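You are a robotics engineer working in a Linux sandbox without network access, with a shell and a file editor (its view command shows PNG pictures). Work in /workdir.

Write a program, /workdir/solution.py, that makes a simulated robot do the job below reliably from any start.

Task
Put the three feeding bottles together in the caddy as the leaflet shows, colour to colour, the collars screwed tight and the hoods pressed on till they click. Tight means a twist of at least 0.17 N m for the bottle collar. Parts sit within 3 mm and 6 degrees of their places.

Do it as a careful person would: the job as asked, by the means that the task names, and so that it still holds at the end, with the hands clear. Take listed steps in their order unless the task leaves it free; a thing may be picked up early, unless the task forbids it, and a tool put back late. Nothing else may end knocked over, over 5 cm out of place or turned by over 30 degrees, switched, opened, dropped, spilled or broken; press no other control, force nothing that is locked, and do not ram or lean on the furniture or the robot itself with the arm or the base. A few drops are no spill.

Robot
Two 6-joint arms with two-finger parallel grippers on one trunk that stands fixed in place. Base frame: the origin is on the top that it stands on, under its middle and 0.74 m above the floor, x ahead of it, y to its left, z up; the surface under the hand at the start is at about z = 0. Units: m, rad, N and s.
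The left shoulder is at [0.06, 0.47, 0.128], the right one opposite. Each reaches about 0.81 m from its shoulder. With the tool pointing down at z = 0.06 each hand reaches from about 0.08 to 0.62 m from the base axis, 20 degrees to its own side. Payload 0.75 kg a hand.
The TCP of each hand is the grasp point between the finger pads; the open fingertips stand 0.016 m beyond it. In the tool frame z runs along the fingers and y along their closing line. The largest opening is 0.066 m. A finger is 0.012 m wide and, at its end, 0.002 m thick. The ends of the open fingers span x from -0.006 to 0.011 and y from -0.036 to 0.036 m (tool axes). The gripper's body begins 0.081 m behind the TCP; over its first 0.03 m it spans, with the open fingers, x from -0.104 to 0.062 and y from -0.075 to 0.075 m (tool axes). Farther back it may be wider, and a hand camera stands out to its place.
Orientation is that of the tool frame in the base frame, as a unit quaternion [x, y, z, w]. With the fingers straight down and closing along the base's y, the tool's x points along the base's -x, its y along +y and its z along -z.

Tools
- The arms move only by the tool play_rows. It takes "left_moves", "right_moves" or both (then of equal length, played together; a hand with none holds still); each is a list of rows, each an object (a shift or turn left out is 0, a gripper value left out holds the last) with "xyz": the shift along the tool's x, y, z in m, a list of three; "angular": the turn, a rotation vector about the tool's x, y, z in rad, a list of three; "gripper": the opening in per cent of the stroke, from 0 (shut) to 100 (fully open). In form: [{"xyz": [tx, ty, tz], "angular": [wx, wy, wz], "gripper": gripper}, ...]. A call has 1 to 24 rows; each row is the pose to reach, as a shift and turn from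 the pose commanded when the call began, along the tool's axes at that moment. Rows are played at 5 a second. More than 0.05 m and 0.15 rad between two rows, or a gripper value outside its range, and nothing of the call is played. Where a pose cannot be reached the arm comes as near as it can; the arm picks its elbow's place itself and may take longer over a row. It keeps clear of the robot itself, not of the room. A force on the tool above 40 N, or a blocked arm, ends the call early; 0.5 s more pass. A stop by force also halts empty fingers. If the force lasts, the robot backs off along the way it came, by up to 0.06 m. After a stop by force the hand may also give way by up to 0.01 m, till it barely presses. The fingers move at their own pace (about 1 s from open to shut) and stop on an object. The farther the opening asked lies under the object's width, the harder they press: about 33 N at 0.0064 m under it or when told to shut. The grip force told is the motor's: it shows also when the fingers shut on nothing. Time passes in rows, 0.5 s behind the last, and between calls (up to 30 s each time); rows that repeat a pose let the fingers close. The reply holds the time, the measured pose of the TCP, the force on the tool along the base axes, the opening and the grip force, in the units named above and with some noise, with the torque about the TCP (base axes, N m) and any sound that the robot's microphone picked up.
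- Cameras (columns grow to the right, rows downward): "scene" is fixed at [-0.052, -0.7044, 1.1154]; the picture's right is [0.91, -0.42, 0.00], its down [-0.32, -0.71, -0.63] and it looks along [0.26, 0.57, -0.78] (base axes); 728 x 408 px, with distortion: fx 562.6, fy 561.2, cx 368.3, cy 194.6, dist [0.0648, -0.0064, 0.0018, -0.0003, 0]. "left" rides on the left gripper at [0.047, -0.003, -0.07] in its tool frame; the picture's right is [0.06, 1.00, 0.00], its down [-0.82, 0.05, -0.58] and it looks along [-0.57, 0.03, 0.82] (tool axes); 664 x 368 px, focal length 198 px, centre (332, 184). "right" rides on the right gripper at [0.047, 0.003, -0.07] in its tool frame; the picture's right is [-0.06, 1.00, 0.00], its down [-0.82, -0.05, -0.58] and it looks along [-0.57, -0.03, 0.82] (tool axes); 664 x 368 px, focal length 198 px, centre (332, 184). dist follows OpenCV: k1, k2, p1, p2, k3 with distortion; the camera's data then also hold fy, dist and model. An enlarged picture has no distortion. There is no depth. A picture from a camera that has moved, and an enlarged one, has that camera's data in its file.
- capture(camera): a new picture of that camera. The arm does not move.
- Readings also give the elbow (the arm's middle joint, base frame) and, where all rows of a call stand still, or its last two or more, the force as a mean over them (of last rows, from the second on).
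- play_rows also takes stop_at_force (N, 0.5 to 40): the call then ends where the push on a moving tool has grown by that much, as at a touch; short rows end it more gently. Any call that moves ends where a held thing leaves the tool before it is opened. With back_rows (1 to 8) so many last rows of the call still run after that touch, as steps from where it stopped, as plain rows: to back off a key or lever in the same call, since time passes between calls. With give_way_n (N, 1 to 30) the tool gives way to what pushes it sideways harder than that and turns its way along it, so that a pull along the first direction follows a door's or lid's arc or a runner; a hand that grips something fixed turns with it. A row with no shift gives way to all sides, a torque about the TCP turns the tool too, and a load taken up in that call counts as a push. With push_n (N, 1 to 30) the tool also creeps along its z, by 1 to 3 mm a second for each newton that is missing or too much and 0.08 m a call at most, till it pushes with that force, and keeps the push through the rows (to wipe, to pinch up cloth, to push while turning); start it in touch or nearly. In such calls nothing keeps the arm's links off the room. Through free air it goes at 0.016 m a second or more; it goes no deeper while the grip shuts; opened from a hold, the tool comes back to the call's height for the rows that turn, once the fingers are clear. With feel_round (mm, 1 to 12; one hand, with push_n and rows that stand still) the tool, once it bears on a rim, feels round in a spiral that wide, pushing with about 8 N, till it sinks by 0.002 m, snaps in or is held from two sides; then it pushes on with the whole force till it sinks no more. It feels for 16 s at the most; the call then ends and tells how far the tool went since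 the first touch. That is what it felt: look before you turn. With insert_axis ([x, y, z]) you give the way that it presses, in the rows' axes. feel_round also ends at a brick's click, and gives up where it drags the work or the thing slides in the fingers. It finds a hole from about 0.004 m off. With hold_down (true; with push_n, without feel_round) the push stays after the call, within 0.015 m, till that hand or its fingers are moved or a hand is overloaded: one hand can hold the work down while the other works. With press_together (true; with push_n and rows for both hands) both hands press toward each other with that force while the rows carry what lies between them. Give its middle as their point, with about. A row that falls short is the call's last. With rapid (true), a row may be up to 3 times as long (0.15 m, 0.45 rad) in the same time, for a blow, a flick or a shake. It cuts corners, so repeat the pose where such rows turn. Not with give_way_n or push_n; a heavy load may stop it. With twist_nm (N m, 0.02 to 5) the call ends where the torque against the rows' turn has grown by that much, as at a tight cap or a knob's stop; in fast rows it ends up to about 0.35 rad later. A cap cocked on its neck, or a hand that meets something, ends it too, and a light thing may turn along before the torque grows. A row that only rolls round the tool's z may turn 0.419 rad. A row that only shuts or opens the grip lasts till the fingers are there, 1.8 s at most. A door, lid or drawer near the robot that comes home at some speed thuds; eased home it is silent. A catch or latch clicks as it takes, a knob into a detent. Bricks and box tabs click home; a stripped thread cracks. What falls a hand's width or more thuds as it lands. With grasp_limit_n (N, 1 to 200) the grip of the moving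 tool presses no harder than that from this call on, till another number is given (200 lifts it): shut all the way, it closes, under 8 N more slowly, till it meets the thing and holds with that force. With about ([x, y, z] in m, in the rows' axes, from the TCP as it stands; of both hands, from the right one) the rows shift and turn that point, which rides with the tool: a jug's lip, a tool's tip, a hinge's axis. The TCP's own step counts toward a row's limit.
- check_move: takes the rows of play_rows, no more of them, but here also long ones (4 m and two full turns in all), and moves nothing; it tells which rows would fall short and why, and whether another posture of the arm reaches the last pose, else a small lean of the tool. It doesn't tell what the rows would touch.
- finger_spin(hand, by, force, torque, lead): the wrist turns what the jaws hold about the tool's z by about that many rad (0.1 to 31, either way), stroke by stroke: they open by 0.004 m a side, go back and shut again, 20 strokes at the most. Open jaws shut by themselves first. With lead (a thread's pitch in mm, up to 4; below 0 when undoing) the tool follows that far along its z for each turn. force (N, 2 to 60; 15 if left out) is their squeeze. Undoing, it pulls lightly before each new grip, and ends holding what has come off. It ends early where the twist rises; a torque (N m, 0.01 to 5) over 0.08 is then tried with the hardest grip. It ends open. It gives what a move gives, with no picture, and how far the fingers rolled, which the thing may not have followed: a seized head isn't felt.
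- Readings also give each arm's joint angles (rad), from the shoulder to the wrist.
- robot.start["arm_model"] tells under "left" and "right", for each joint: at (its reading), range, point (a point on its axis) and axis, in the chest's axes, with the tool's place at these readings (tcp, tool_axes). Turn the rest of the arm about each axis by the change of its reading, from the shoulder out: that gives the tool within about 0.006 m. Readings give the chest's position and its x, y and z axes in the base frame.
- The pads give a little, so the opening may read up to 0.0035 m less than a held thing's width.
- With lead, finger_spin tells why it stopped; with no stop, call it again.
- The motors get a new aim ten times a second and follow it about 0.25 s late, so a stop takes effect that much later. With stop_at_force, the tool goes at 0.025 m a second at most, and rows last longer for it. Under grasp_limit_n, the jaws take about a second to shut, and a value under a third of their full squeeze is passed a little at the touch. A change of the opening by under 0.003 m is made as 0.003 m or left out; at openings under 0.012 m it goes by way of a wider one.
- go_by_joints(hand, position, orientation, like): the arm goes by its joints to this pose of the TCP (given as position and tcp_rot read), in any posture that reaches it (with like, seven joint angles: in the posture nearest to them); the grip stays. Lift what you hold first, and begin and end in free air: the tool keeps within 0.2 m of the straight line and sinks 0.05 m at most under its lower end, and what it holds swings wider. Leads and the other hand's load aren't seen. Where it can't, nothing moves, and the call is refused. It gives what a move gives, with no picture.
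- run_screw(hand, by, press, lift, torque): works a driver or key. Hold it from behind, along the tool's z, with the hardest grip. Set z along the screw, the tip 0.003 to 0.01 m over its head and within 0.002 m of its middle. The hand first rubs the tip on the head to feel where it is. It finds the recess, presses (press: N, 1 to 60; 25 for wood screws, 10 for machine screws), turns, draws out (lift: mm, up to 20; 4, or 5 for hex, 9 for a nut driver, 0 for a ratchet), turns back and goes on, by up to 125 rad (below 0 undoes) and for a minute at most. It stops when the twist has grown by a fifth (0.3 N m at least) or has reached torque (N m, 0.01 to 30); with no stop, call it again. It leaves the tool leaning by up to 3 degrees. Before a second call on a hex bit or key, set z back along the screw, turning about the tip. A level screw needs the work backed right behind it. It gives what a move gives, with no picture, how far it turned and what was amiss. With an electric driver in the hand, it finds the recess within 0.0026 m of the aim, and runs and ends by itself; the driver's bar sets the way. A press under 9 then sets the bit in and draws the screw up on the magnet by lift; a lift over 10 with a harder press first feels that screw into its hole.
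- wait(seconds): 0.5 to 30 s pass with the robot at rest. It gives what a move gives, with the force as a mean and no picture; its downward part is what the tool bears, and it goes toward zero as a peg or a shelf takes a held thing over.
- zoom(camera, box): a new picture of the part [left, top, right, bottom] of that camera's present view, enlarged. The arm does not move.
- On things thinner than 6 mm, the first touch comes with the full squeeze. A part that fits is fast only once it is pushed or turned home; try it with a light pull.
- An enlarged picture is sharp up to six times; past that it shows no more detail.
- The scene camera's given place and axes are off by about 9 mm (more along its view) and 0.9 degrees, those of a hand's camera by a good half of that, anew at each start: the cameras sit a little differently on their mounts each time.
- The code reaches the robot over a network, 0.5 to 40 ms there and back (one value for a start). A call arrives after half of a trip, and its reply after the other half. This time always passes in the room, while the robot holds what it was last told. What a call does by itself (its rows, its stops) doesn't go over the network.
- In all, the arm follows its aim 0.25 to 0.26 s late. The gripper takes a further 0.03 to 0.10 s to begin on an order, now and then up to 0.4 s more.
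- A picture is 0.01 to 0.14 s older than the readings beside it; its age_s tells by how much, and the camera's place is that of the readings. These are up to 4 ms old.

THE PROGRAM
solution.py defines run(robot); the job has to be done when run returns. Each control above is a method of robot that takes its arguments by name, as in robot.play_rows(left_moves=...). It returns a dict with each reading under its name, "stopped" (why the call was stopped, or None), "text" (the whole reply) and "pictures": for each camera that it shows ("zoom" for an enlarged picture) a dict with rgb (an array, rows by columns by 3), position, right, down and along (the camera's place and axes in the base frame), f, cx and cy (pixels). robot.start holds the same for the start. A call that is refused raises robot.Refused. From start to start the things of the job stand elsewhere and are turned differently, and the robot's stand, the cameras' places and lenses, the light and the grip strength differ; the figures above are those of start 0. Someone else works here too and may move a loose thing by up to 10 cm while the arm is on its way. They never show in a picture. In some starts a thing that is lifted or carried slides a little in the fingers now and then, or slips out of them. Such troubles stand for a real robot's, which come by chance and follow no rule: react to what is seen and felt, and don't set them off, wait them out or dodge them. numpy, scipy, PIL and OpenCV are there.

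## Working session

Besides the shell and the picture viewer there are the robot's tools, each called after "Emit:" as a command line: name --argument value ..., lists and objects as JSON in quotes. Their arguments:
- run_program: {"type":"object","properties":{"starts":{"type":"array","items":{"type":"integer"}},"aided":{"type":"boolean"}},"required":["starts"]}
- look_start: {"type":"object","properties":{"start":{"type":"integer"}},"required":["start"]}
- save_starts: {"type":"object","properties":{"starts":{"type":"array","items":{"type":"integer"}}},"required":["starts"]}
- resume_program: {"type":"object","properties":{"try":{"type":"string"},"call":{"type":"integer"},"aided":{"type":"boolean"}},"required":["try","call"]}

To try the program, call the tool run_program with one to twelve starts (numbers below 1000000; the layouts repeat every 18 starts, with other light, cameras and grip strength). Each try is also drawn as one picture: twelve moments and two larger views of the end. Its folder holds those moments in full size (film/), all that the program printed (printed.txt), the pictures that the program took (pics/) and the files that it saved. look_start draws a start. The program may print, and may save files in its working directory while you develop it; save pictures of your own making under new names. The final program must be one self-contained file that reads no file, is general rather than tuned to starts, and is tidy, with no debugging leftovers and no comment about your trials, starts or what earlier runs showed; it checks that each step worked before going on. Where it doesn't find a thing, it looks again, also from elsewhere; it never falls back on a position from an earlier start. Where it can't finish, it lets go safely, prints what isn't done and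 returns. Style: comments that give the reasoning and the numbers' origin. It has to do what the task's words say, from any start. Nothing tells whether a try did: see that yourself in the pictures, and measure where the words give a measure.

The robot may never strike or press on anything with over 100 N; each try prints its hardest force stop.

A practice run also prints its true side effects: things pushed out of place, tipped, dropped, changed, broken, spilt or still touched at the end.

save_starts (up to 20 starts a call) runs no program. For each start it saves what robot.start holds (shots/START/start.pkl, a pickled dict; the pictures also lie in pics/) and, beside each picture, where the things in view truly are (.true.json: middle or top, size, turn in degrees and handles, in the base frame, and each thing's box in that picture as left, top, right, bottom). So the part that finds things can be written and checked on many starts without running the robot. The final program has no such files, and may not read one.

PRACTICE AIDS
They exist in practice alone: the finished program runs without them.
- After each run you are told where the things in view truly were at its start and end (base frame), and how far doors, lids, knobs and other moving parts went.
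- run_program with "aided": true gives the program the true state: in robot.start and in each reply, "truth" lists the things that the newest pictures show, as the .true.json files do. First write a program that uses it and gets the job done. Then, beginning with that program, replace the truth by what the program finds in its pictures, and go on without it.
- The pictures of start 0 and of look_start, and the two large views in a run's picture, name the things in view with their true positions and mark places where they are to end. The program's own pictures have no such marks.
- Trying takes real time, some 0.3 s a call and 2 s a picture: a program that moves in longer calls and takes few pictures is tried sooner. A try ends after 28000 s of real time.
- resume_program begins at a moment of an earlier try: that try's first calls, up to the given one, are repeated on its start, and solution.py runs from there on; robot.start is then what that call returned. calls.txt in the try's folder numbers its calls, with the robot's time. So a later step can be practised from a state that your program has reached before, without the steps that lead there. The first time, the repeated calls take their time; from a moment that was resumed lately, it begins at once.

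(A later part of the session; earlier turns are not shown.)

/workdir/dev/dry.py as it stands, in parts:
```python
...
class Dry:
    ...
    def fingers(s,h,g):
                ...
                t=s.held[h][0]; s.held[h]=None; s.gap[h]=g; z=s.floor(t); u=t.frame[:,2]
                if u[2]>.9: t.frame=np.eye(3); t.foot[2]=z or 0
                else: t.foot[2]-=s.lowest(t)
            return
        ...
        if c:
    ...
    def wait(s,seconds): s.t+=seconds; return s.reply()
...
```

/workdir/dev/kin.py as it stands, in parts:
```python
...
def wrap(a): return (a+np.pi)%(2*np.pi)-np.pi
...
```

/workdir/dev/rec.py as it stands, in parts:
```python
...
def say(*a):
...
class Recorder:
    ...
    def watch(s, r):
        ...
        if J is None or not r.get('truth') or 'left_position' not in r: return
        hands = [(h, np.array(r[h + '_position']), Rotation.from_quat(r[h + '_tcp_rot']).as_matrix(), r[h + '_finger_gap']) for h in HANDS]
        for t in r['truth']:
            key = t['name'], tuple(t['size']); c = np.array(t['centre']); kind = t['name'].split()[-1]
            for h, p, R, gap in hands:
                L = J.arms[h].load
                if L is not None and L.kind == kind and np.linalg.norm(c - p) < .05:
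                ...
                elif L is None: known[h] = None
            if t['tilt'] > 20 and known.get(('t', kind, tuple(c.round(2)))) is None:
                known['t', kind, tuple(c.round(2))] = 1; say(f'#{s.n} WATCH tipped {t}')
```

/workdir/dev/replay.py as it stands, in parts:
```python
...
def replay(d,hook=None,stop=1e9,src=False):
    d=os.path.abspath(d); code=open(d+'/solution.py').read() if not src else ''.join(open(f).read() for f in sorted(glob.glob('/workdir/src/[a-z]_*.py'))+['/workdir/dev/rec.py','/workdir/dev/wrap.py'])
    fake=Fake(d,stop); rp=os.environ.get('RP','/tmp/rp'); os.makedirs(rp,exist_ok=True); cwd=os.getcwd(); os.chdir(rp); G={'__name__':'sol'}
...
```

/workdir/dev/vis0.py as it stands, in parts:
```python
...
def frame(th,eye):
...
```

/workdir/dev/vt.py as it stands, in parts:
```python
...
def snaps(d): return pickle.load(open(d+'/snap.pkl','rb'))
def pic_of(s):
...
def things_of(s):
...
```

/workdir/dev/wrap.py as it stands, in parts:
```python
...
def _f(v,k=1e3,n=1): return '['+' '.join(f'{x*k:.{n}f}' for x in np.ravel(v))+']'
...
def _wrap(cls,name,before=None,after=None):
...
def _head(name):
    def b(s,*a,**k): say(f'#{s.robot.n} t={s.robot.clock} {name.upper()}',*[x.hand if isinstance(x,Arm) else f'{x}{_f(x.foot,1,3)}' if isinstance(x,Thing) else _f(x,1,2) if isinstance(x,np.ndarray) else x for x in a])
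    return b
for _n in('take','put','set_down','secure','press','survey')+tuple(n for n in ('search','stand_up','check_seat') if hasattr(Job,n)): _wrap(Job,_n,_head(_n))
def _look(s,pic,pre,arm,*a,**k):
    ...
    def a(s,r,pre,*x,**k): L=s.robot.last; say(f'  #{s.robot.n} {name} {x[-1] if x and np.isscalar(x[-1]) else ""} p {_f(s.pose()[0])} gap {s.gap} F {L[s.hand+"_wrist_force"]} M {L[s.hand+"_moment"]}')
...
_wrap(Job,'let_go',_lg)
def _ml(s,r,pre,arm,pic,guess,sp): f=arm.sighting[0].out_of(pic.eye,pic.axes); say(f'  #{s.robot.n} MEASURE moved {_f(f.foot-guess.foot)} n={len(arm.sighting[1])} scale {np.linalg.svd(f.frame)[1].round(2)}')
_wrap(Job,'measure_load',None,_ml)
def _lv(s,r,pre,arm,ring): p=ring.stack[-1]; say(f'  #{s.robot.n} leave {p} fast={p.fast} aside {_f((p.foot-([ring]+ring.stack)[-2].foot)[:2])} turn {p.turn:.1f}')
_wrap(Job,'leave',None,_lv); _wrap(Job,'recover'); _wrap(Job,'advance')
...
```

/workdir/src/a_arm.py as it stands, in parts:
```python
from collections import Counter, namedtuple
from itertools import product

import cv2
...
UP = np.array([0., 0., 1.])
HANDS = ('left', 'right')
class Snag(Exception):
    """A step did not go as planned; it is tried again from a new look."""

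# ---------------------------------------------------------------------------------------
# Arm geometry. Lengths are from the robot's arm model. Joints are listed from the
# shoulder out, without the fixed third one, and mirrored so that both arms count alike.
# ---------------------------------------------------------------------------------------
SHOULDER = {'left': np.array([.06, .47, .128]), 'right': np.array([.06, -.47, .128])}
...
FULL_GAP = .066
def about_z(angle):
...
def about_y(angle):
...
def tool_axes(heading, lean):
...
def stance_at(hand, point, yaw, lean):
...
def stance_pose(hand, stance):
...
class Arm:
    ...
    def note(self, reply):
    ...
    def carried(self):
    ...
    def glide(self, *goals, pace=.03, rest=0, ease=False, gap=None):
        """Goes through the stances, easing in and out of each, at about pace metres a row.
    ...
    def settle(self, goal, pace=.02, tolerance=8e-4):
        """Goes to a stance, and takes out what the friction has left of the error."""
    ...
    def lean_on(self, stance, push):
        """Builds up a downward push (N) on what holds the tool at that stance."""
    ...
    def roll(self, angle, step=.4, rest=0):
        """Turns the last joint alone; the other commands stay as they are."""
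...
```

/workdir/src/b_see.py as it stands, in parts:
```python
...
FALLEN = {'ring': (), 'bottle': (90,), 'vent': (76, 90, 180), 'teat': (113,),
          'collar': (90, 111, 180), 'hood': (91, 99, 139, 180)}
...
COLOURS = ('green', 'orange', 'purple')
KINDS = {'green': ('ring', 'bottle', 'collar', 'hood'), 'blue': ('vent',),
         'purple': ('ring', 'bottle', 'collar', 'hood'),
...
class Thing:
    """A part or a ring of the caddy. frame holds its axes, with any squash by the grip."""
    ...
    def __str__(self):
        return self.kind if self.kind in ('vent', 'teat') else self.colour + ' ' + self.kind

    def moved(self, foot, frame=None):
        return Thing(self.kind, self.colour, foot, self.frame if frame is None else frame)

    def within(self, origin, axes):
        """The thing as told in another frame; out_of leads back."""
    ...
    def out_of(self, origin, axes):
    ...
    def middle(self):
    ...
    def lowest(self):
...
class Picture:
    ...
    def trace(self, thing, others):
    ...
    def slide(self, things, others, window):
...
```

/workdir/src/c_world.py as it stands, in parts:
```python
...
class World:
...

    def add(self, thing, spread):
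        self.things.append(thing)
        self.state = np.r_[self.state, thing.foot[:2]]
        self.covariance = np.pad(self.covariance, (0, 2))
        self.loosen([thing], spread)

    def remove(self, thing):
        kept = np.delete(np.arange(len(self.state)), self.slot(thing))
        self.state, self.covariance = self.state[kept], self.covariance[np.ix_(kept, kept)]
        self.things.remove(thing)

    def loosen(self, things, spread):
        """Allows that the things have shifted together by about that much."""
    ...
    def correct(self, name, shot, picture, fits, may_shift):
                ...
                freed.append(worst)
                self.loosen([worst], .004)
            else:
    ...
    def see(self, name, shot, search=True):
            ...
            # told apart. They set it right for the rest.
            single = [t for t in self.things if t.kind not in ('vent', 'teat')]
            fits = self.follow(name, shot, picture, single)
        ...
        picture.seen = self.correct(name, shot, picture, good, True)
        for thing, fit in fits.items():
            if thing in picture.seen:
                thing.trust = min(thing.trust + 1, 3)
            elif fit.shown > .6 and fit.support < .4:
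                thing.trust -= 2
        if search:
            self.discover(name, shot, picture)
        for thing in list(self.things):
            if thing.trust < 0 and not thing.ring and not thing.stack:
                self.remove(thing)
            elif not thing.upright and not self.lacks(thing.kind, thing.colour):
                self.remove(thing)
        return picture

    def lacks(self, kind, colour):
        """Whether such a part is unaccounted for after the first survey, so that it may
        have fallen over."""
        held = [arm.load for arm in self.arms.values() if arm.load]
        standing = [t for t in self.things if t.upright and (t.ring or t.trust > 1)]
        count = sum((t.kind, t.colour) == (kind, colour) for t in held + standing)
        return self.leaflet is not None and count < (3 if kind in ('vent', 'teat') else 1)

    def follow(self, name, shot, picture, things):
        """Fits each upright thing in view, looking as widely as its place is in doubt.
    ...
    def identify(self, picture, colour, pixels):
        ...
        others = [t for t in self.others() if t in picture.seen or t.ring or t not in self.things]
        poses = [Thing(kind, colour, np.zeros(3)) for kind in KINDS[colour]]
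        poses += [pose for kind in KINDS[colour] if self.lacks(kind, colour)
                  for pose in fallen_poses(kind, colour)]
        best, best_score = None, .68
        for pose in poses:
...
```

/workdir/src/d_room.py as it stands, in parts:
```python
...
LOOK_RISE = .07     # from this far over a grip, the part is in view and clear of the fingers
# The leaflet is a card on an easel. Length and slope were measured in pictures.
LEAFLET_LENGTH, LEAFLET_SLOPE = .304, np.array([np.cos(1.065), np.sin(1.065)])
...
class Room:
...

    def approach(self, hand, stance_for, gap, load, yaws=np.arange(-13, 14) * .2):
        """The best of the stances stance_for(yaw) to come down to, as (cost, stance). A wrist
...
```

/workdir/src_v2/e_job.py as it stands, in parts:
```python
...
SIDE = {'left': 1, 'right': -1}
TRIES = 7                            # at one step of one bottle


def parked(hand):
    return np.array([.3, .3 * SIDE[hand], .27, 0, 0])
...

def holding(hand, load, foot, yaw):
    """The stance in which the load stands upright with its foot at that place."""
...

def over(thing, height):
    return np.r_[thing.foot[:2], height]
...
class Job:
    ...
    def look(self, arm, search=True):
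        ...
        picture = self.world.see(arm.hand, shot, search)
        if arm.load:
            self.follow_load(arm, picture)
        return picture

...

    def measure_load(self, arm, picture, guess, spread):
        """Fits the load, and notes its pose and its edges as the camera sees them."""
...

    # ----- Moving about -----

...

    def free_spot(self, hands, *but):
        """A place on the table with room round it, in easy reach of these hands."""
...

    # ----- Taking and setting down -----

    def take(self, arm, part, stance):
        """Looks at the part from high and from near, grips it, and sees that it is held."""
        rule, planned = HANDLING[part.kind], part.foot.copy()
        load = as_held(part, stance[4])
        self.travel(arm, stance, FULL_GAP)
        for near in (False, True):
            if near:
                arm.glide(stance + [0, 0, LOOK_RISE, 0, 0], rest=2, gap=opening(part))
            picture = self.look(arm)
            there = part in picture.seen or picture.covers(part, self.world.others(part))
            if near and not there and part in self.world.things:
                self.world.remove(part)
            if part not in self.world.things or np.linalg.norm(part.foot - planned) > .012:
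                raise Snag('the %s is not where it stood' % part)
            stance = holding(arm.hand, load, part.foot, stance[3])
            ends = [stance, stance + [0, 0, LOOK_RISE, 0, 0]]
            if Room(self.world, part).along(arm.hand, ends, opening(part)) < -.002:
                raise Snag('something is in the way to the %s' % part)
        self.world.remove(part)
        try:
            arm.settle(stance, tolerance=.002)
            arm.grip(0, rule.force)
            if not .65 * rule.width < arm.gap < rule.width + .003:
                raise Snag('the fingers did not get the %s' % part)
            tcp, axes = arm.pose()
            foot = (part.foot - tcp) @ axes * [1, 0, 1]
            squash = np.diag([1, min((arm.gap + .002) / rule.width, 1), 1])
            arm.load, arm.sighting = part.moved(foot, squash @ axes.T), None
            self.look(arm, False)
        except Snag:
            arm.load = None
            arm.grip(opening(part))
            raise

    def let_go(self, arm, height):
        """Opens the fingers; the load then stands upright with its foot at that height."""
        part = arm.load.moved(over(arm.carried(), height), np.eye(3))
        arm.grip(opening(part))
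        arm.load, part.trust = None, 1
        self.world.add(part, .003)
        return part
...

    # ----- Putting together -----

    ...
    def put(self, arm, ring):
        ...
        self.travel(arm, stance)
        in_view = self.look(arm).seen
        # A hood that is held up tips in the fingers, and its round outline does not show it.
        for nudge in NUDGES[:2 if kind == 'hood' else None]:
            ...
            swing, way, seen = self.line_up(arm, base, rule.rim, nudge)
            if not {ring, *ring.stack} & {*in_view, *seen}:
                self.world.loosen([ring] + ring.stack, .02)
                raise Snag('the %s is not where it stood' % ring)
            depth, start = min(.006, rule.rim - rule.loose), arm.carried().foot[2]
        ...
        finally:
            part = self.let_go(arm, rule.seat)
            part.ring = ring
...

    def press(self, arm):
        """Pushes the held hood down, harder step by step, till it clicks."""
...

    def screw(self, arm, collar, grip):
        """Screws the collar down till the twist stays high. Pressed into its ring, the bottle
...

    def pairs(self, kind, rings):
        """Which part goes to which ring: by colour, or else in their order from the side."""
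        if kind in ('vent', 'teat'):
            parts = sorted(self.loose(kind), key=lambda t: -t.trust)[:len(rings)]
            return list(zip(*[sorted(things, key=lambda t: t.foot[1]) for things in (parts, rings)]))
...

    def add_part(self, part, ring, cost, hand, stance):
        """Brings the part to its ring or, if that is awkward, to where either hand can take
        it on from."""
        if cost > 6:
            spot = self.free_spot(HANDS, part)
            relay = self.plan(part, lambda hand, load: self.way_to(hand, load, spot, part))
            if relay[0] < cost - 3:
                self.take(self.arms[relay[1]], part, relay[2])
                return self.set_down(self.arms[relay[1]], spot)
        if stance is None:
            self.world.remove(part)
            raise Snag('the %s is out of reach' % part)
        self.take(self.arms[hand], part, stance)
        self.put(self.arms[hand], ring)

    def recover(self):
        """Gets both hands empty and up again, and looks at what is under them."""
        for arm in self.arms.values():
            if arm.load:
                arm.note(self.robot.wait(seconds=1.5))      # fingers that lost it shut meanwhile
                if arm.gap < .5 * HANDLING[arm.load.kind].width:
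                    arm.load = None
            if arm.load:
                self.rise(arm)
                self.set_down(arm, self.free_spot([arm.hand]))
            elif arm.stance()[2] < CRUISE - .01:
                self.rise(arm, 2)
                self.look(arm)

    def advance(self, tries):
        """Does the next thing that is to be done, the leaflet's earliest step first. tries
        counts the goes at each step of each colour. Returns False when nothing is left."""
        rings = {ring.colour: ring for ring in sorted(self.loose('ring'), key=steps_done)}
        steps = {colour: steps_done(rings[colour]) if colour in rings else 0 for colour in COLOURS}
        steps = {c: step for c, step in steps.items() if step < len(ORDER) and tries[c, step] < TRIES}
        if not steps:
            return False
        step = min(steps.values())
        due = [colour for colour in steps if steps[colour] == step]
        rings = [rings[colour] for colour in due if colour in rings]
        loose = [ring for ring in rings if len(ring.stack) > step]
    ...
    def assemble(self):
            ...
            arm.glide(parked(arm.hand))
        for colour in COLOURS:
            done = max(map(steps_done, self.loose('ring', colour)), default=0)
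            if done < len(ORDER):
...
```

```bash
cd /workdir; python - <<'E'
def sub(f,a,b,n=1):
    s=open(f).read(); assert s.count(a)==n,(f,a,s.count(a)); open(f,'w').write(s.replace(a,b))
def between(f,a,b,new):
    s=open(f).read(); i=s.index(a); j=s.index(b,i); open(f,'w').write(s[:i]+new+s[j:])
A,B,C,D,J='src/a_arm.py','src/b_see.py','src/c_world.py','src/d_room.py','src/e_job.py'
sub(B,"""    def moved(self, foot, frame=None):
""","""    def group(self):
        \"\"\"All that shifts together with the thing.\"\"\"
        ring = self.ring or self
        return [ring] + ring.stack

    def moved(self, foot, frame=None):
""")
between(C,"    def add(self, thing, spread):","    def remove(",'''    def add(self, thing, spread):
        """spread is the doubt in its place: for a part in the caddy, against what it is on."""
        self.things.append(thing)
        self.state = np.r_[self.state, thing.foot[:2]]
        self.covariance = np.pad(self.covariance, (0, 2))
        if thing.ring:
            base = self.slot(thing.group()[-2])
            self.covariance[-2:] = self.covariance[base]
            self.covariance[:, -2:] = self.covariance[:, base]
        self.loosen([thing], spread)

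''')
sub(C,"self.loosen([worst], .004)","self.loosen(worst.group(), .004)")
between(C,"        for thing, fit in fits.items():\n            if thing in picture.seen","        if search:",'''        for thing, fit in fits.items():
            if thing in picture.seen:
                thing.trust = min(thing.trust + 1, 3)
            elif fit.shown > .6 and fit.support < .4:
                thing.trust -= 2
                if len(thing.group()) > 1 and not set(thing.group()) & set(picture.seen):
                    self.loosen(thing.group(), .01)       # the caddy may have been shifted
''')
between(C,"        for thing in list(self.things):\n            if thing.trust < 0","    def follow(",'''        for thing in list(self.things):
            if (thing.trust < 0 and len(thing.group()) == 1
                    or not (thing.upright or self.lacks(thing.kind, thing.colour, 1))):
                self.remove(thing)
        return picture

    def lacks(self, kind, colour, trust=np.inf):
        """Whether there are more such things than are held, are in use in the caddy, or are
        known with more than that trust to stand on the table."""
        known = [arm.load for arm in self.arms.values() if arm.load]
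        known += [t for t in self.things if len(t.group()) > 1 or t.upright and t.trust > trust]
        count = sum((t.kind, t.colour) == (kind, colour) for t in known)
        return count < (len(COLOURS) if kind in PLAIN else 1)

''')
sub(C,"""        poses = [Thing(kind, colour, np.zeros(3)) for kind in KINDS[colour]]
        poses += [pose for kind in KINDS[colour] if self.lacks(kind, colour)
                  for pose in fallen_poses(kind, colour)]
""","""        poses = [Thing(k, colour, np.zeros(3)) for k in KINDS[colour] if self.lacks(k, colour)]
        for kind in KINDS[colour]:
            # A part that is missing after the first survey may have fallen over.
            if self.leaflet is not None and self.lacks(kind, colour, 1):
                poses += fallen_poses(kind, colour)
""")
sub(C,"if t.kind not in ('vent', 'teat')]","if t.kind not in PLAIN]")
sub(B,"""KINDS = {""","""PLAIN = ('vent', 'teat')      # these are alike for all three bottles
KINDS = {""")
sub(B,"if self.kind in ('vent', 'teat') else","if self.kind in PLAIN else")

between(J,"TRIES = 7","def parked",'''TRIES = 12                           # at one step of one bottle
PADS = np.array([.0025, 0, .011])    # the middle of the fingers' ends, in the tool's frame
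STEEPEST = (-.7, .9)                 # leans at which the gripper's body nears the table
SIDEWAYS = grid([-1, 1], np.arange(1, 2.1, .2)).prod(1)     # yaws that allow such leans


''')
between(J,"def holding(","def over(",'''def upright_lean(load):
    """The lean of the tool at which its load stands upright."""
    return np.arctan2(-load.frame[0, 2], -load.frame[2, 2])


def holding(hand, load, foot, yaw):
    """The stance in which the load stands upright with its foot at that place."""
    lean, tcp = upright_lean(load), foot
    for _ in range(3):
        tcp = foot - stance_pose(hand, stance_at(hand, tcp, yaw, lean))[1] @ load.foot
    return stance_at(hand, tcp, yaw, lean)


def view_over(stance):
    return np.r_[lifted(stance, LOOK_RISE)[:4], LEANS[0]]


''')
sub(J,"""        if arm.load:
            self.follow_load(arm, picture)
""","""        if arm.sighting:
            self.follow_load(arm, picture)
""")
between(J,"    def measure_load(","    # ----- Moving about",'''    def fit_load(self, arm, picture, guess, aside, up):
        """Fits the upright load, which may be off by so much and may be squashed."""
        closing = arm.pose()[1][:, 1]
        level = np.c_[np.cross(closing, UP), closing, UP]
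        alike = [t for t in self.world.things if t.colour == guess.colour]
        shift = picture.slide([guess], alike, 20) if aside > .001 else (0, 0)
        spread = [aside, aside, up, 1e-4, 1e-4, 1e-4, .05]
        fit = picture.fit(guess, alike, spread, level, shift, held=True)
        return fit, picture.trace(fit, alike)

    def measure_load(self, arm):
        """Notes how the part just gripped shows to the camera. It still stands on the table,
        so its height and its tilt are known, and the picture has only its place to tell."""
        picture, guess = self.look(arm, False), arm.carried()
        fit, (_, _, pixels, across, _, _) = self.fit_load(
            arm, picture, guess.moved(over(guess, 0)), .003, .001)
        if not sound(fit):
            raise Snag('the %s does not show in the fingers' % guess)
        offset, found, _ = picture.edges(fit.colour, pixels, across, 2)
        edge = pixels + offset[:, None] * across
        arm.sighting = fit.within(picture.eye, picture.axes), edge[found], across[found]
        self.follow_load(arm, picture)

    def follow_load(self, arm, picture):
        """Sets picture.load, and checks that the part has not slid in the fingers. Edges also
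        seem to move when what is behind them changes, so a fit has to confirm it."""
        load, edge, across = arm.sighting
        picture.load = load = load.out_of(picture.eye, picture.axes)
        if picture.drift(load.colour, edge, across, self.world.things) > 1.4:
            fits = [self.fit_load(arm, picture, load.moved(load.foot - UP * drop), 3e-4, .003)[0]
                    for drop in (0, .004, .008)]
            fit = max(fits, key=lambda fit: fit.support)
            if not sound(fit) or abs(fit.foot[2] - load.foot[2]) > .0025:
                raise Snag('the %s has slid in the fingers' % load)
        arm.load = load.within(*self.world.tool_in(picture, arm.hand))

''')
between(J,"    def free_spot(","    # ----- Taking and",'''    def way_across(self, part):
        """(arm, stance) of the grip across a fallen part from which it can be stood up best.
        For that the fingers have to lean toward its foot."""
        best, room, axis = (np.inf, None, None), Room(self.world, part), part.frame[:, 2]
        pads = part.foot + axis * min(HANDLING[part.kind].tips + .005, .075)
        headings = np.arctan2(axis[1], axis[0]) + np.arange(0, 6, np.pi / (4 if axis[2] < -.99 else 1))
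        for hand, heading, lean in product(HANDS, headings, np.linspace(*STEEPEST, 17)):
            axes = tool_axes(heading, lean)
            tcp = pads - axes @ PADS
            load, stance = part.within(tcp, axes), stance_at(hand, tcp, 0, lean)
            stance[2] = max(tcp[2], least_height(lean))
            stance[3] = (heading - stance[1] + np.pi) % (2 * np.pi) - np.pi
            left = upright_lean(load) - np.clip(upright_lean(load), *STEEPEST)
            cost = 10 * left ** 2 + lean ** 2 + upright_lean(load) ** 2
            if (cost < best[0] and stance[2] < tcp[2] + .004
                    and room.clearance(hand, view_over(stance), opening(part)) > 0):
                cost += room.descent(hand, stance, opening(part), load)
                best = min(best, (cost, self.arms[hand], stance), key=lambda way: way[0])
        return best[1:]

    def free_spots(self, hands, *but):
        """Places on the table with room round them, in easy reach of these hands."""
        spots, chosen = grid(np.arange(.14, .56, .015), np.arange(-.5, .5, .015), [0]), []
        score = np.minimum(Room(self.world, *but).distance(spots), .1)
        for ring in self.loose('ring'):     # the caddy's plate stands out beyond its rings
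            score = np.minimum(score, np.linalg.norm(spots - ring.foot, axis=1) - .065)
        for hand in hands:
            radius = np.linalg.norm(spots[:, :2] - SHOULDER[hand][:2], axis=1)
            score -= .5 * np.maximum(np.abs(radius - .42) - .12, 0) + .01 * radius
        while not chosen or len(chosen) < 4 and score.max() > .04:
            chosen.append(spots[np.argmax(score)])
            score[np.linalg.norm(spots - chosen[-1], axis=1) < .07] = -1
        return chosen

    def way_down(self, arm, spots):
        """The stance that sets the load on one of the spots, as near upright as it can."""
        room, upright = Room(self.world), upright_lean(arm.load)
        yaws = YAWS if min(LEANS) - .05 < upright < max(LEANS) + .05 else SIDEWAYS
        for lean, spot in product(np.linspace(upright, 0, 2 + int(abs(upright) / .07)), spots):
            touch = -arm.load.out_of(np.zeros(3), tool_axes(0, lean)).lowest()
            if least_height(lean) < touch + .008:
                tcp = spot + UP * max(touch - .001, least_height(lean))
                stance = room.approach(arm.hand, lambda yaw: stance_at(arm.hand, tcp, yaw, lean),
                                       opening(arm.load), arm.load, yaws)[1]
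                if stance is not None:
                    return stance
        raise Snag('there is no room to set the %s down' % arm.load)

''')
between(J,"    def take(","    # ----- Putting together",'''    def take(self, arm, part, stance):
        """Looks at the part from high and from near, grips it, and sees that it is held."""
        rule, planned = HANDLING[part.kind], part.foot.copy()
        load = as_held(part, stance[4])
        self.travel(arm, stance, FULL_GAP)
        for near in (False, True):
            if near:
                arm.glide(lifted(stance, LOOK_RISE), rest=2, gap=opening(part))
            picture = self.look(arm)
            there = part in picture.seen or picture.covers(part, self.world.others(part))
            if near and not there and part in self.world.things:
                self.world.remove(part)
            if part not in self.world.things or np.linalg.norm(part.foot - planned) > .012:
                raise Snag('the %s is not where it stood' % part)
            stance = holding(arm.hand, load, part.foot, stance[3])
            ends = [stance, lifted(stance, LOOK_RISE)]
            if Room(self.world, part).along(arm.hand, ends, opening(part)) < -.002:
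                raise Snag('something is in the way to the %s' % part)
        self.world.remove(part)
        try:
            self.close_on(arm, part, stance)
            tcp, axes = arm.pose()
            foot = (part.foot - tcp) @ axes * [1, 0, 1]
            squash = np.diag([1, min((arm.gap + .002) / rule.width, 1), 1])
            arm.load = part.moved(foot, squash @ axes.T)
            self.measure_load(arm)
        except Snag:
            arm.load = arm.sighting = None
            arm.grip(opening(part))
            raise

    def close_on(self, arm, part, stance):
        """Grips the part from that stance, and checks by the opening that it is there."""
        rule = HANDLING[part.kind]
        arm.settle(stance, tolerance=.0017)
        arm.grip(0, rule.force)
        if not .6 * rule.width < arm.gap < 2 * part.radius + .003:
            arm.grip(opening(part))
            raise Missed('the fingers did not get the %s' % part)

    def let_go(self, arm, height, ring=None):
        """Opens the fingers; the load then stands upright with its foot at that height."""
        part = arm.load.moved(over(arm.carried(), height), np.eye(3))
        arm.grip(opening(part))
        arm.load = arm.sighting = None
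        part.trust, part.ring = 1, ring
        if ring:
            ring.stack.append(part)
        self.world.add(part, .006 if not ring else .001 if part.kind == 'bottle' else .002)

    def set_down(self, arm, hands):
        """Sets the load on a free place where these hands can reach it."""
        arm.sighting = None
        self.rise(arm)
        stance = self.way_down(arm, self.free_spots(hands))
        self.travel(arm, stance)
        self.look(arm)
        spot = stance_pose(arm.hand, stance)[0] * [1, 1, 0]
        if Room(self.world).distance(spot[None])[0] < arm.load.radius + .005:
            raise Snag('the place for the %s is taken' % arm.load)
        # A part that has slid hangs lower than is known, so the hand feels for the table.
        for rise in (.04, .03, .02, .01, 0):
            arm.glide(lifted(stance, rise), pace=.03 if rise > .03 else .005, rest=1)
            if rise < .04 and arm.stance()[2] > stance[2] + rise + .004:
                break
        self.let_go(arm, 0)

    def move_aside(self, part, worth=np.inf):
        """Takes the part to a free place in reach of both hands, if that costs less than it
        is worth. Tells whether it did."""
        spot = self.free_spots(HANDS, part)[0]
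        cost, hand, stance = self.plan(part, lambda hand, load: self.way_to(hand, load, spot, part))
        if cost < worth:
            self.take(self.arms[hand], part, stance)
            self.set_down(self.arms[hand], HANDS)
        return cost < worth

    def stand_up(self, part):
        """Picks a fallen part up and sets it down upright. If the hand cannot turn it that
        far, it lies better for the next go."""
        arm, stance = self.way_across(part)
        if arm:
            self.travel(arm, view_over(stance), FULL_GAP)
            arm.glide(view_over(stance), rest=2)
            fallen = [t for t in self.look(arm).seen if str(t) == str(part) and not t.upright]
            if part in self.world.things:
                self.world.remove(part)
            if not fallen:
                raise Snag('the %s is not where it lay' % part)
            part = fallen[0]
            arm, stance = self.way_across(part)
        if not arm:
            others = [t for kind in ORDER for t in self.loose(kind) if t.upright]
            for other in sorted(others, key=lambda t: np.linalg.norm(t.foot - part.middle()))[:3]:
                if np.linalg.norm(other.foot - part.middle()) < .12 and self.move_aside(other):
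                    return
            self.world.remove(part)
            raise Snag('there is no way to the fallen %s' % part)
        self.travel(arm, stance, opening(part))
        arm.glide(lifted(stance, LOOK_RISE))
        self.world.remove(part)
        self.close_on(arm, part, stance)
        arm.load = part.within(*arm.pose())
        arm.load.foot[1] -= arm.load.middle()[1]
        arm.glide(lifted(arm.stance(), LOOK_RISE))
        self.set_down(arm, [arm.hand])

''')
sub(A,'''

# ---------------------------------------------------------------------------------------
# Arm geometry.''','''

class Missed(Snag):
    """The fingers have shut, and the part is not between them."""


# ---------------------------------------------------------------------------------------
# Arm geometry.''')
sub(D,"yaws=np.arange(-13, 14) * .2):","yaws=YAWS):")
sub(D,"# The leaflet is a card","YAWS = np.arange(-13, 14) * .2\n# The leaflet is a card")
sub(J,"""        in_view = self.look(arm).seen
""","""        # A picture that misses the ring widens the search in the next one.
        in_view = set(self.look(arm).seen) & set(ring.group()) or self.look(arm).seen
""")
sub(J,"""            if not {ring, *ring.stack} & {*in_view, *seen}:
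                self.world.loosen([ring] + ring.stack, .02)
""","""            if not set(ring.group()) & {*in_view, *seen}:
                self.world.loosen(ring.group(), .02)
""")
between(J,"            part = self.let_go(arm, rule.seat)","    def press(",'''            self.let_go(arm, rule.seat, ring)
            ring.stack[-1].fast = kind == 'bottle' or kind == 'hood' and 'snap' in arm.heard
        self.leave(arm, ring)

    def leave(self, arm, ring, felt=False):
        """Rises off the bottle and looks at its top part. One that is only set in is in its
        seat if it shows in the middle or, not showing, has been felt there."""
        self.world.loosen([t for t in self.world.things if t.ring or t.kind == 'ring'], .001)
        self.world.loosen(ring.stack, .001)
        self.rise(arm, 2)
        picture, (base, part) = self.look(arm, False), ring.group()[-2:]
        if not part.fast and part.kind not in ('collar', 'hood'):
            aside = np.linalg.norm((part.foot - base.foot)[:2])
            part.fast = aside < .0025 if part in picture.seen else felt

''')
between(J,"    def screw(","    def pairs(",'''    def screw(self, arm, collar):
        """Screws the collar down till the twist stays high in a fresh grip. Pressed into its
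        ring, the bottle holds by friction up to about 0.3 N m and then turns along, which
        spares the thread. The fingers' ends bear on the collar's ledge and cannot slide off."""
        snug = False
        for _ in range(7):
            height = max(HANDLING['collar'].seat - collar.turn * PITCH / (2 * np.pi), COLLAR_HOME)
            collar.foot[2] = height
            foot = over(collar, height + .013)
            self.close_on(arm, collar, holding(arm.hand, as_held(collar, 0), foot, STROKE / 2))
            arm.lean_on(arm.stance(), 29 if snug or collar.turn > 4 * np.pi else 23)
            step, twists = .2 if snug else STROKE / 3, []
            while len(twists) < 3 and (snug or max(twists, default=0) < TIGHT):
                arm.roll(step, .3)
                twists.append(abs(arm.moment[2]))
            collar.turn += step * len(twists)
            arm.lean_on(arm.stance(), 0)
            arm.grip(FULL_GAP)
            if snug and np.median(twists) >= TIGHT:
                collar.fast, collar.foot[2] = True, COLLAR_HOME
                return
            snug = max(twists) >= TIGHT
            arm.roll(-step * len(twists))

    def secure(self, ring):
        """Takes hold of the top part in its place, from straight above. A collar is screwed
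        tight. Any other part is squared up by two crossed grips, and a hood then pressed on."""
        base, part = ring.group()[-2:]
        arm = min(self.arms.values(), key=lambda a: np.linalg.norm(SHOULDER[a.hand] - ring.foot))
        grip = as_held(part, 0)
        self.travel(arm, holding(arm.hand, grip, part.foot, STROKE / 2), FULL_GAP)
        self.look(arm)
        try:
            if part.kind == 'collar':
                self.screw(arm, part)
            else:
                # Gripping a little high, the fingers cannot take the base for the part.
                foot = over(base, HANDLING[part.kind].seat + .004)
                for yaw in (np.pi / 2, 0):
                    arm.grip(FULL_GAP)
                    self.close_on(arm, part, holding(arm.hand, grip, foot, yaw))
            if part.kind == 'hood':
                arm.heard = ''
                arm.grip(0)
                self.press(arm)
                part.fast = 'snap' in arm.heard
        except Missed:
            self.world.remove(ring.stack.pop())
            raise
        finally:
            if arm.gap < FULL_GAP - .002:
                arm.grip(FULL_GAP)
        self.world.loosen([part], .001 if part.fast else .003)
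        self.leave(arm, ring, felt=True)

''')
between(J,"    def add_part(","        for colour in COLOURS:\n            done",'''    def add_part(self, part, ring, cost, hand, stance):
        """Brings the part to its ring or, if that is awkward, to where either hand can take
        it on from."""
        if cost > 6 and self.move_aside(part, cost - 3):
            return
        if stance is None:
            self.world.remove(part)
            raise Snag('the %s is out of reach' % part)
        self.take(self.arms[hand], part, stance)
        self.put(self.arms[hand], ring)

    def lose(self, arm):
        """The load has slipped out. Just over its place it may have dropped in; anywhere else
        it has to be looked for, and so has whatever it may have knocked."""
        part, rule = arm.carried(), HANDLING[arm.load.kind]
        for ring in self.loose('ring'):
            if (np.linalg.norm(part.foot - over(ring, rule.rim)) < .03
                    and len(ring.stack) == ORDER.index(part.kind)):
                return self.let_go(arm, rule.seat, ring)
        arm.load = arm.sighting = None
        self.survey()

    def recover(self):
        """Gets both hands empty and up again, and looks at what is under them."""
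        for arm in self.arms.values():
            if arm.load:
                arm.note(self.robot.wait(seconds=1.5))      # fingers that lost it shut meanwhile
                if arm.gap < .5 * HANDLING[arm.load.kind].width:
                    self.lose(arm)
                else:
                    self.set_down(arm, [arm.hand])
            if arm.stance()[2] < CRUISE - .01:
                self.rise(arm, 2)
                self.look(arm)

    def advance(self, tries):
        """Does the next thing that is to be done, the leaflet's earliest step first. tries
        counts the goes at each step of each colour. Returns False when nothing is left."""
        rings = {ring.colour: ring for ring in sorted(self.loose('ring'), key=steps_done)}
        steps = {colour: steps_done(rings[colour]) if colour in rings else 0 for colour in COLOURS}
        steps = {c: n for c, n in steps.items() if n < len(ORDER) and tries[c, n] < TRIES}
        if not steps:
            return False
        step = min(steps.values())
        due = [colour for colour in steps if steps[colour] == step]
        rings = [rings[colour] for colour in due if colour in rings]
        loose = [ring for ring in rings if len(ring.stack) > step]
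        pairs = self.pairs(ORDER[step], rings)
        standing = [(part, ring) for part, ring in pairs if part.upright]
        if loose:
            tries[loose[0].colour, step] += 1
            self.secure(loose[0])
        elif standing:
            plans = [(part, ring, *self.plan(part, partial(self.way_into, ring=ring)))
                     for part, ring in standing]
            best = min(plans, key=lambda plan: plan[2])
            tries[best[1].colour, step] += 1
            self.add_part(*best)
        elif pairs:
            tries[pairs[0][1].colour, step] += 1
            self.stand_up(pairs[0][0])
        else:
            tries.update(2 * [(colour, step) for colour in due])
            self.survey()
        return True

    def assemble(self):
        tries, going, mishaps = Counter(), True, 0
        while going and mishaps < 60:
            try:
                if self.world.leaflet is None:
                    self.survey()
                self.recover()
                going = self.advance(tries)
            except (Snag, self.robot.Refused, np.linalg.LinAlgError) as mishap:
                print('trying again:', mishap)
                mishaps += 1
        for arm in self.arms.values():
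            with suppress(Snag, self.robot.Refused):
                if arm.load:
                    self.set_down(arm, [arm.hand])
                self.rise(arm)
                arm.glide(parked(arm.hand))
''')
sub(J,"if kind in ('vent', 'teat'):\n            parts","if kind in PLAIN:\n            parts")
sub(A,"from itertools import product\n","from contextlib import suppress\nfrom functools import partial\nfrom itertools import product\n")
E
cat /tmp/s1.log
```

```text
trying again: the move was stopped: stopped in row 14 (right hand): the held thing left the tool; the commanded pose is now the measured one
trying again: the orange ring is not where it stood
not done on the purple bottle: teat, collar, hood
runs/019_start28 217
trying again: the teat does not show in the fingers
trying again: the teat has come off its bottle
trying again: the teat does not show in the fingers
trying again: the teat does not show in the fingers
trying again: the teat does not show in the fingers
trying again: the teat does not show in the fingers
trying again: the teat does not show in the fingers
trying again: the teat does not show in the fingers
trying again: the teat does not show in the fingers
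trying again: the teat does not show in the fingers
trying again: the teat does not show in the fingers
trying again: the teat does not show in the fingers
trying again: the teat does not show in the fingers
trying again: the teat does not show in the fingers
trying again: the teat does not show in the fingers
trying again: the teat does not show in the fingers
trying again: the teat does not show in the fingers
trying again: the teat does not show in the fingers
trying again: the teat does not show in the fingers
trying again: the teat does not show in the fingers
trying again: the teat does not show in the fingers
trying again: the teat does not show in the fingers
trying again: the teat does not show in the fingers
trying again: the teat does not show in the fingers
trying again: the teat does not show in the fingers
trying again: the teat does not show in the fingers
trying again: the teat does not show in the fingers
trying again: the teat does not show in the fingers
trying again: the teat does not show in the fingers
trying again: the teat does not show in the fingers
trying again: the teat does not show in the fingers
trying again: the teat does not show in the fingers
trying again: the teat does not show in the fingers
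trying again: the teat does not show in the fingers
trying again: the teat does not show in the fingers
trying again: the teat does not show in the fingers
trying again: the teat does not show in the fingers
trying again: the teat does not show in the fingers
trying again: the teat does not show in the fingers
trying again: the teat does not show in the fingers
trying again: the teat does not show in the fingers
trying again: the teat does not show in the fingers
trying again: the teat does not show in the fingers
trying again: the teat does not show in the fingers
trying again: the teat does not show in the fingers
trying again: the teat does not show in the fingers
trying again: the teat does not show in the fingers
trying again: the teat does not show in the fingers
trying again: the teat does not show in the fingers
trying again: the teat does not show in the fingers
trying again: the teat does not show in the fingers
trying again: the teat does not show in the fingers
trying again: the teat does not show in the fingers
trying again: the teat does not show in the fingers
trying again: the teat does not show in the fingers
trying again: the teat does not show in the fingers
trying again: the teat does not show in the fingers
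trying again: the teat does not show in the fingers
trying again: the teat does not show in the fingers
trying again: the teat does not show in the fingers
not done on the green bottle: teat, collar, hood
not done on the orange bottle: collar, hood
not done on the purple bottle: teat, collar, hood
runs/019_start26 138
trying again: the green hood is not where it stood
runs/019_start18 129
runs/019_start19 136
trying again: the fingers did not get the teat
runs/019_start20 128
trying again: the fingers did not get the vent
runs/019_start21 147
```

```bash
cd /workdir; python - <<'E'
def sub(f,a,b,n=1):
    s=open(f).read(); assert s.count(a)==n,(f,a,s.count(a)); open(f,'w').write(s.replace(a,b))
J='src/e_job.py'
sub(J,"""STROKE / 2), FULL_GAP)
        self.look(arm)
""","""STROKE / 2), FULL_GAP)
        seen = self.look(arm).seen
""")
sub(J,"""        except Missed:
            self.world.remove(ring.stack.pop())
""","""        except Missed:
            if part not in seen:
                self.world.remove(ring.stack.pop())
""")
E
cat > dev/t_drift.py <<'E'
exec(open('dev/vt.py').read())
import collections,types
R=collections.defaultdict(list)
for d in sorted(glob.glob(f'runs/{sys.argv[1]}_start*')):
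    last=None; k=0
    for s in snaps(d):
        if s['sighting'] is None: last=None; continue
        (kind,col,foot,frame),edge,across=s['sighting']
        if d.endswith('26') and s['n']>166 or d.endswith('22') and s['n']>439 and s['n']<460: continue
        p=pic_of(s); T=things_of(s); load=Thing(kind,col,foot,frame).out_of(p.eye,p.axes)
        dr=p.drift(col,edge,across,T)
        J=Job.__new__(Job); J.world=types.SimpleNamespace(things=T); arm=types.SimpleNamespace(pose=lambda:s['tool'])
        fits=[J.fit_load(arm,p,load.moved(load.foot-UP*z),3e-4,.003)[0] for z in (0,.004,.008)]
        f=max(fits,key=lambda f:f.support); dz=(f.foot[2]-load.foot[2])*1e3
        low=s['tool'][0][2]<.2
        R[kind,low].append((dr,f.support,dz,f.shown))
        if dr>1.1 or not sound(f) or abs(dz)>2.5: print(d[-2:],s['n'],kind,'low' if low else 'high',f'drift {dr:.2f}',' | '.join(f'sup {f.support:.2f} shown {f.shown:.2f} n {f.count} dz {(f.foot[2]-load.foot[2])*1e3:.1f}' for f in fits))
for k,v in sorted(R.items()):
    v=np.array(v); print(k,len(v),'drift',np.percentile(np.minimum(v[:,0],9),[50,95]).round(2),'sup',np.percentile(v[:,1],[0,5,50]).round(2),'dz',np.percentile(v[:,2],[2,50,98]).round(1))
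E
python dev/t_drift.py 019 2>&1 | tail -50
```

```text
18 469 hood high drift 1.20 sup 1.00 shown 0.82 n 98 dz -2.3 | sup 1.00 shown 0.82 n 98 dz -2.3 | sup 0.67 shown 0.82 n 65 dz -3.5
18 472 hood low drift 1.89 sup 0.96 shown 0.76 n 87 dz -2.3 | sup 0.96 shown 0.76 n 87 dz -2.3 | sup 0.00 shown 0.73 n 0 dz -8.0
19 448 hood high drift 0.47 sup 0.73 shown 0.91 n 78 dz -0.2 | sup 0.86 shown 0.91 n 94 dz 2.9 | sup 0.74 shown 0.91 n 79 dz -0.3
19 451 hood low drift 0.52 sup 0.74 shown 0.85 n 74 dz -0.3 | sup 0.86 shown 0.84 n 87 dz 3.1 | sup 0.00 shown 0.82 n 0 dz -8.0
19 453 hood low drift 0.58 sup 0.65 shown 0.84 n 64 dz -0.3 | sup 0.83 shown 0.84 n 84 dz 3.0 | sup 0.00 shown 0.82 n 0 dz -8.0
22 436 hood high drift 1.36 sup 0.76 shown 0.98 n 91 dz -0.7 | sup 0.54 shown 0.98 n 64 dz -2.4 | sup 0.00 shown 0.88 n 0 dz -6.5
22 439 hood low drift 1.73 sup 0.81 shown 0.82 n 83 dz -0.6 | sup 0.57 shown 0.83 n 56 dz -3.6 | sup 0.00 shown 0.79 n 0 dz -8.0
22 496 hood low drift 1.88 sup 0.92 shown 0.75 n 83 dz 1.1 | sup 0.57 shown 0.81 n 54 dz -2.4 | sup 0.00 shown 0.78 n 0 dz -8.0
28 73 bottle high drift inf sup 0.00 shown 0.80 n 0 dz 0.0 | sup 1.00 shown 0.91 n 48 dz -7.9 | sup 1.00 shown 0.91 n 48 dz -8.0
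28 557 hood low drift 1.36 sup 0.78 shown 0.67 n 65 dz 0.3 | sup 0.00 shown 0.79 n 0 dz -4.0 | sup 0.00 shown 0.78 n 0 dz -8.0
28 561 hood high drift 1.04 sup 0.62 shown 0.73 n 56 dz 0.2 | sup 0.00 shown 0.78 n 0 dz -3.7 | sup 0.00 shown 0.82 n 0 dz -8.0
28 563 hood low drift 1.81 sup 0.66 shown 0.84 n 69 dz 0.3 | sup 0.00 shown 0.97 n 0 dz -3.8 | sup 0.00 shown 1.00 n 0 dz -8.0
('bottle', np.False_) 36 drift [0.21 0.41] sup [0.98 1.   1.  ] dz [-2.6 -0.1  0.1]
('bottle', np.True_) 76 drift [0.18 0.31] sup [0.98 1.   1.  ] dz [-0.2 -0.   0.2]
('collar', np.False_) 36 drift [0.31 0.46] sup [0.93 0.94 0.99] dz [-0.4 -0.1  0.3]
('collar', np.True_) 67 drift [0.3  0.54] sup [0.92 0.94 0.99] dz [-0.5 -0.1  0.1]
('hood', np.False_) 41 drift [0.45 1.04] sup [0.62 0.74 0.93] dz [-1.  -0.   2.4]
('hood', np.True_) 67 drift [0.53 1.62] sup [0.66 0.77 0.92] dz [-0.6 -0.   2.8]
('teat', np.False_) 32 drift [0.35 0.7 ] sup [0.75 0.86 0.97] dz [-0.2 -0.   0.3]
('teat', np.True_) 52 drift [0.39 0.68] sup [0.82 0.91 0.97] dz [-0.1  0.   0.4]
('vent', np.False_) 36 drift [0.3  0.39] sup [0.96 0.97 1.  ] dz [-0.3  0.   0.3]
('vent', np.True_) 63 drift [0.32 0.42] sup [0.92 0.96 1.  ] dz [-0.1  0.   0.2]
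```

```bash
cd /workdir; python - <<'E'
def sub(f,a,b,n=1):
    s=open(f).read(); assert s.count(a)==n,(f,a,s.count(a)); open(f,'w').write(s.replace(a,b))
def between(f,a,b,new):
    s=open(f).read(); i=s.index(a); j=s.index(b,i); open(f,'w').write(s[:i]+new+s[j:])
J='src/e_job.py'
sub(J,"if not sound(fit) or abs(fit.foot[2] - load.foot[2]) > .0025:","if fit.support < .5 or abs(fit.foot[2] - load.foot[2]) > .0035:")
between('dev/rec.py',"        hands = [(h,","            if t['tilt'] > 20","""        for t in r['truth']:
            c = np.array(t['centre']); kind = t['name'].split()[-1]
            if any(a.load for a in J.arms.values()): continue
""")
sub('dev/rec.py',"WATCH tipped {t}'","WATCH tipped {kind} {t[\"centre\"]} tilt {t[\"tilt\"]} yaw {t[\"yaw\"]}'")
W='dev/wrap.py'
sub(W,"('search','stand_up','check_seat')","('stand_up','move_aside','lose')")
between(W,"def _ml(","def _lv(",'''def _ml(s,r,pre,arm): f=arm.sighting[0]; say(f'  #{s.robot.n} MEASURE n={len(arm.sighting[1])} scale {np.linalg.svd(f.frame)[1].round(2)}')
_wrap(Job,'measure_load',None,_ml)
def _pose(t): return f'{t}{_f(t.foot+t.frame[:,2]*t.height/2,1e3,0)} tilt {np.degrees(np.arccos(t.frame[2,2])):.0f} head {np.degrees(np.arctan2(t.frame[1,2],t.frame[0,2])):.0f}'
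def _wa(s,r,pre,part): say(f'  #{s.robot.n} way_across {_pose(part)} ->',r[0] and r[0].hand,r[0] and _f(r[1],1,3))
_wrap(Job,'way_across',None,_wa)
def _wd(s,r,pre,arm,spots): say(f'  #{s.robot.n} way_down upright lean {upright_lean(arm.load):.2f} -> {_f(r,1,3)} at {_f(stance_pose(arm.hand,r)[0],n=0)}')
_wrap(Job,'way_down',None,_wd)
''')
sub(W,"def _lv(s,r,pre,arm,ring):","def _lv(s,r,pre,arm,ring,**k):")
sub(W,"    say(o)\n","    say(o+''.join(' FALLEN '+_pose(x) for x in pic.seen if not x.upright))\n")
sub(W,"_f(x,1,2) if isinstance(x,np.ndarray) else x for x in a])","_f(x,1,2) if isinstance(x,np.ndarray) else x for x in a])")
E
cat > dev/t_lie.py <<'E'
# re-identifies in snapshots: python dev/t_lie.py run n0 n1 kind colour
exec(open('dev/vt.py').read())
import time
def fake_world(s,p,lack):
    W=World.__new__(World); W.arms={}; W.leaflet=np.array([2,0,0,.3]); W.things=[t for t in things_of(s) if t.upright]
    p.seen=[t for t in W.things if t.was_seen]
    for t in W.things: t.ring=t if t.ring else None
    W.lacks=lambda k,c,trust=np.inf:(trust==np.inf) or (k,c) in lack
    W.add=lambda *a:None; W.correct=lambda n,sh,pic,found,m:(W.out.update(found),[])[1]; W.remove=lambda t:None; W.out={}
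    return W
if __name__=='__main__':
  for s in snaps(sys.argv[1]):
    if int(sys.argv[2])<=s['n']<=int(sys.argv[3]):
        p=pic_of(s); W=fake_world(s,p,[(sys.argv[4],sys.argv[5])]); t0=time.time(); W.discover(s['name'],None,p)
        print(s['n'],s['name'],f'{time.time()-t0:.1f}s',[f'{t} {((t.foot+t.frame[:,2]*t.height/2)*1e3).round()} tilt {np.degrees(np.arccos(t.frame[2,2])):.0f} head {np.degrees(np.arctan2(t.frame[1,2],t.frame[0,2])):.0f} sup {f.support:.2f} n {f.count}' for t,f in W.out.items()])
E
python dev/t_lie.py runs/019_start28 214 290 teat orange
```

```text
219 left 1.7s []
221 left 0.9s ['teat [ 464. -100.   11.] tilt 113 head -92 sup 0.92 n 48']
223 left 3.3s ['teat [474. -87.  11.] tilt 113 head -35 sup 0.90 n 38']
225 left 1.0s []
227 left 2.4s ['teat [464. -98.  11.] tilt 113 head -89 sup 0.94 n 45']
229 left 1.8s ['teat [471. -81.  11.] tilt 113 head -46 sup 0.88 n 36']
231 left 0.7s []
234 right 1.3s []
236 right 1.9s ['teat [462. -97.  11.] tilt 113 head -89 sup 1.00 n 49']
238 right 2.1s ['teat [466. -94.  11.] tilt 113 head -89 sup 0.95 n 36']
240 right 1.7s ['teat [461. -98.  11.] tilt 113 head -91 sup 0.97 n 30']
242 right 2.4s ['teat [463. -97.  11.] tilt 113 head -90 sup 0.98 n 41']
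244 right 1.3s ['teat [464. -95.  11.] tilt 113 head -90 sup 0.98 n 48']
246 right 0.8s []
247 scene 4.3s ['teat [467. -93.  11.] tilt 113 head -91 sup 0.98 n 43']
250 left 2.9s ['teat [462. -97.  11.] tilt 113 head -88 sup 0.98 n 52']
252 left 0.1s []
254 left 1.5s ['teat [463. -99.  11.] tilt 113 head -92 sup 0.90 n 45']
256 left 1.1s []
258 left 1.9s ['teat [464. -98.  11.] tilt 113 head -87 sup 0.94 n 48']
260 left 2.2s ['teat [462. -95.  11.] tilt 113 head -90 sup 0.92 n 46']
262 left 0.6s []
265 right 0.3s []
267 right 2.7s ['teat [465. -97.  11.] tilt 113 head -90 sup 1.00 n 50']
269 right 2.5s ['teat [464. -96.  11.] tilt 113 head -88 sup 0.94 n 29', 'teat [464. -96.  11.] tilt 113 head -88 sup 0.94 n 29']
271 right 1.4s []
273 right 1.9s ['teat [468. -96.  11.] tilt 113 head -88 sup 0.95 n 40']
275 right 2.5s ['teat [462. -98.  11.] tilt 113 head -90 sup 1.00 n 48', 'teat [771. 157.  11.] tilt 113 head 14 sup 0.81 n 30']
277 right 0.8s []
278 scene 4.4s ['teat [468. -93.  11.] tilt 113 head -91 sup 0.98 n 43']
281 left 0.0s []
283 left 1.8s ['teat [ 469. -100.   11.] tilt 113 head -73 sup 0.91 n 21']
285 left 2.3s ['teat [475. -91.  11.] tilt 113 head -37 sup 0.86 n 30']
287 left 0.1s []
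289 left 1.8s ['teat [462. -96.  11.] tilt 113 head -89 sup 0.91 n 41']
```

```bash
cd /workdir; python - <<'E'
def sub(f,a,b,n=1):
    s=open(f).read(); assert s.count(a)==n,(f,a,s.count(a)); open(f,'w').write(s.replace(a,b))
J='src/e_job.py'
sub(J,"""            fallen = [t for t in self.look(arm).seen if str(t) == str(part) and not t.upright]
""","""            fallen = [t for t in self.look(arm).seen if str(t) == str(part) and not t.upright
                      and np.linalg.norm(t.middle() - part.middle()) < .06]
""")
sub('dev/dry.py',"if u[2]>.9: t.frame=np.eye(3); t.foot[2]=z or 0\n                else: t.foot[2]-=s.lowest(t)","""if u[2]>.85: t.frame=np.eye(3); t.foot[2]=z or 0
                else:
                    tl=min(FALLEN[t.kind],key=lambda a:abs(a-np.degrees(np.arccos(u[2])))); t.frame=about_z(np.arctan2(u[1],u[0]))@about_y(np.radians(tl)); t.foot[2]-=s.lowest(t)""")
E
cat > dev/dry_events.py <<'E'
rng=np.random.default_rng(seed); done=set()
def drop(s,h):
    if not s.held[h]: return
    t,l=s.held[h]
    if t.foot[2]>.14 and t.kind not in done and t.frame[2,2]>.9:
        done.add(t.kind); s.held[h]=None; s.gap[h]=0; s.heard='thud'
        t.frame=about_z(rng.uniform(0,6.3))@about_y(np.radians(rng.choice(FALLEN[t.kind]))); t.foot[2]-=s.lowest(t)
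        while 1:
            t.foot[:2]=rng.uniform([.15,-.4],[.5,.4]); c=t.foot+t.frame[:,2]*t.height/2
            if all(np.linalg.norm((o.foot-c)[:2])>o.radius+t.size+.003 for o in s.things if o is not t): break
        say('DROPPED',_pose(t)); return True
def slide(s,h):
    if not s.held[h]: return
    t,l=s.held[h]
    if t.foot[2]>.14 and t.kind in done and ('s',t.kind) not in done and t.frame[2,2]>.99 and rng.random()<.05:
        done.add(('s',t.kind)); l.foot=l.foot-.006*l.frame[:,2]; say('SLID',t)
D.events=[drop,slide]
E
(timeout 560 python dev/dry.py 3 x > /tmp/d3.txt 2>&1 &); timeout 560 python dev/dry.py 4 x > /tmp/d4.txt 2>&1; sleep 15; tail -n 22 /tmp/d3.txt /tmp/d4.txt | cut -c1-220
```

```text
==> /tmp/d3.txt <==

==> /tmp/d4.txt <==
trying again: the fingers did not get the orange collar
trying again: the fingers did not get the orange collar
trying again: the fingers did not get the orange collar
trying again: the fingers did not get the orange collar
trying again: the fingers did not get the orange collar
trying again: the fingers did not get the orange collar
trying again: the fingers did not get the orange collar
trying again: the fingers did not get the purple collar
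trying again: the fingers did not get the purple collar
trying again: the fingers did not get the purple collar
trying again: the fingers did not get the purple collar
trying again: the fingers did not get the purple collar
trying again: the fingers did not get the purple collar
trying again: the fingers did not get the purple collar
trying again: the fingers did not get the purple collar
not done on the green bottle: collar, hood
not done on the orange bottle: collar, hood
not done on the purple bottle: collar, hood
t 1101 calls 556 pics 260 cpu 243
green ring ['green bottle[-1.  1.  5.]', 'vent[-2.  1. 97.]', 'teat[ -1.   1. 124.]', 'green collar[ -2.   1. 109.]']
orange ring ['vent[-1.  1. 97.]', 'teat[ -1.   1. 124.]', 'orange bottle[-1.  1.  5.]', 'orange collar[ -1.   1. 109.]']
purple ring ['teat[ -0.   0. 124.]', 'purple bottle[-1.  1.  5.]', 'vent[-0.  0. 97.]', 'purple collar[ -0.   0. 109.]']
```

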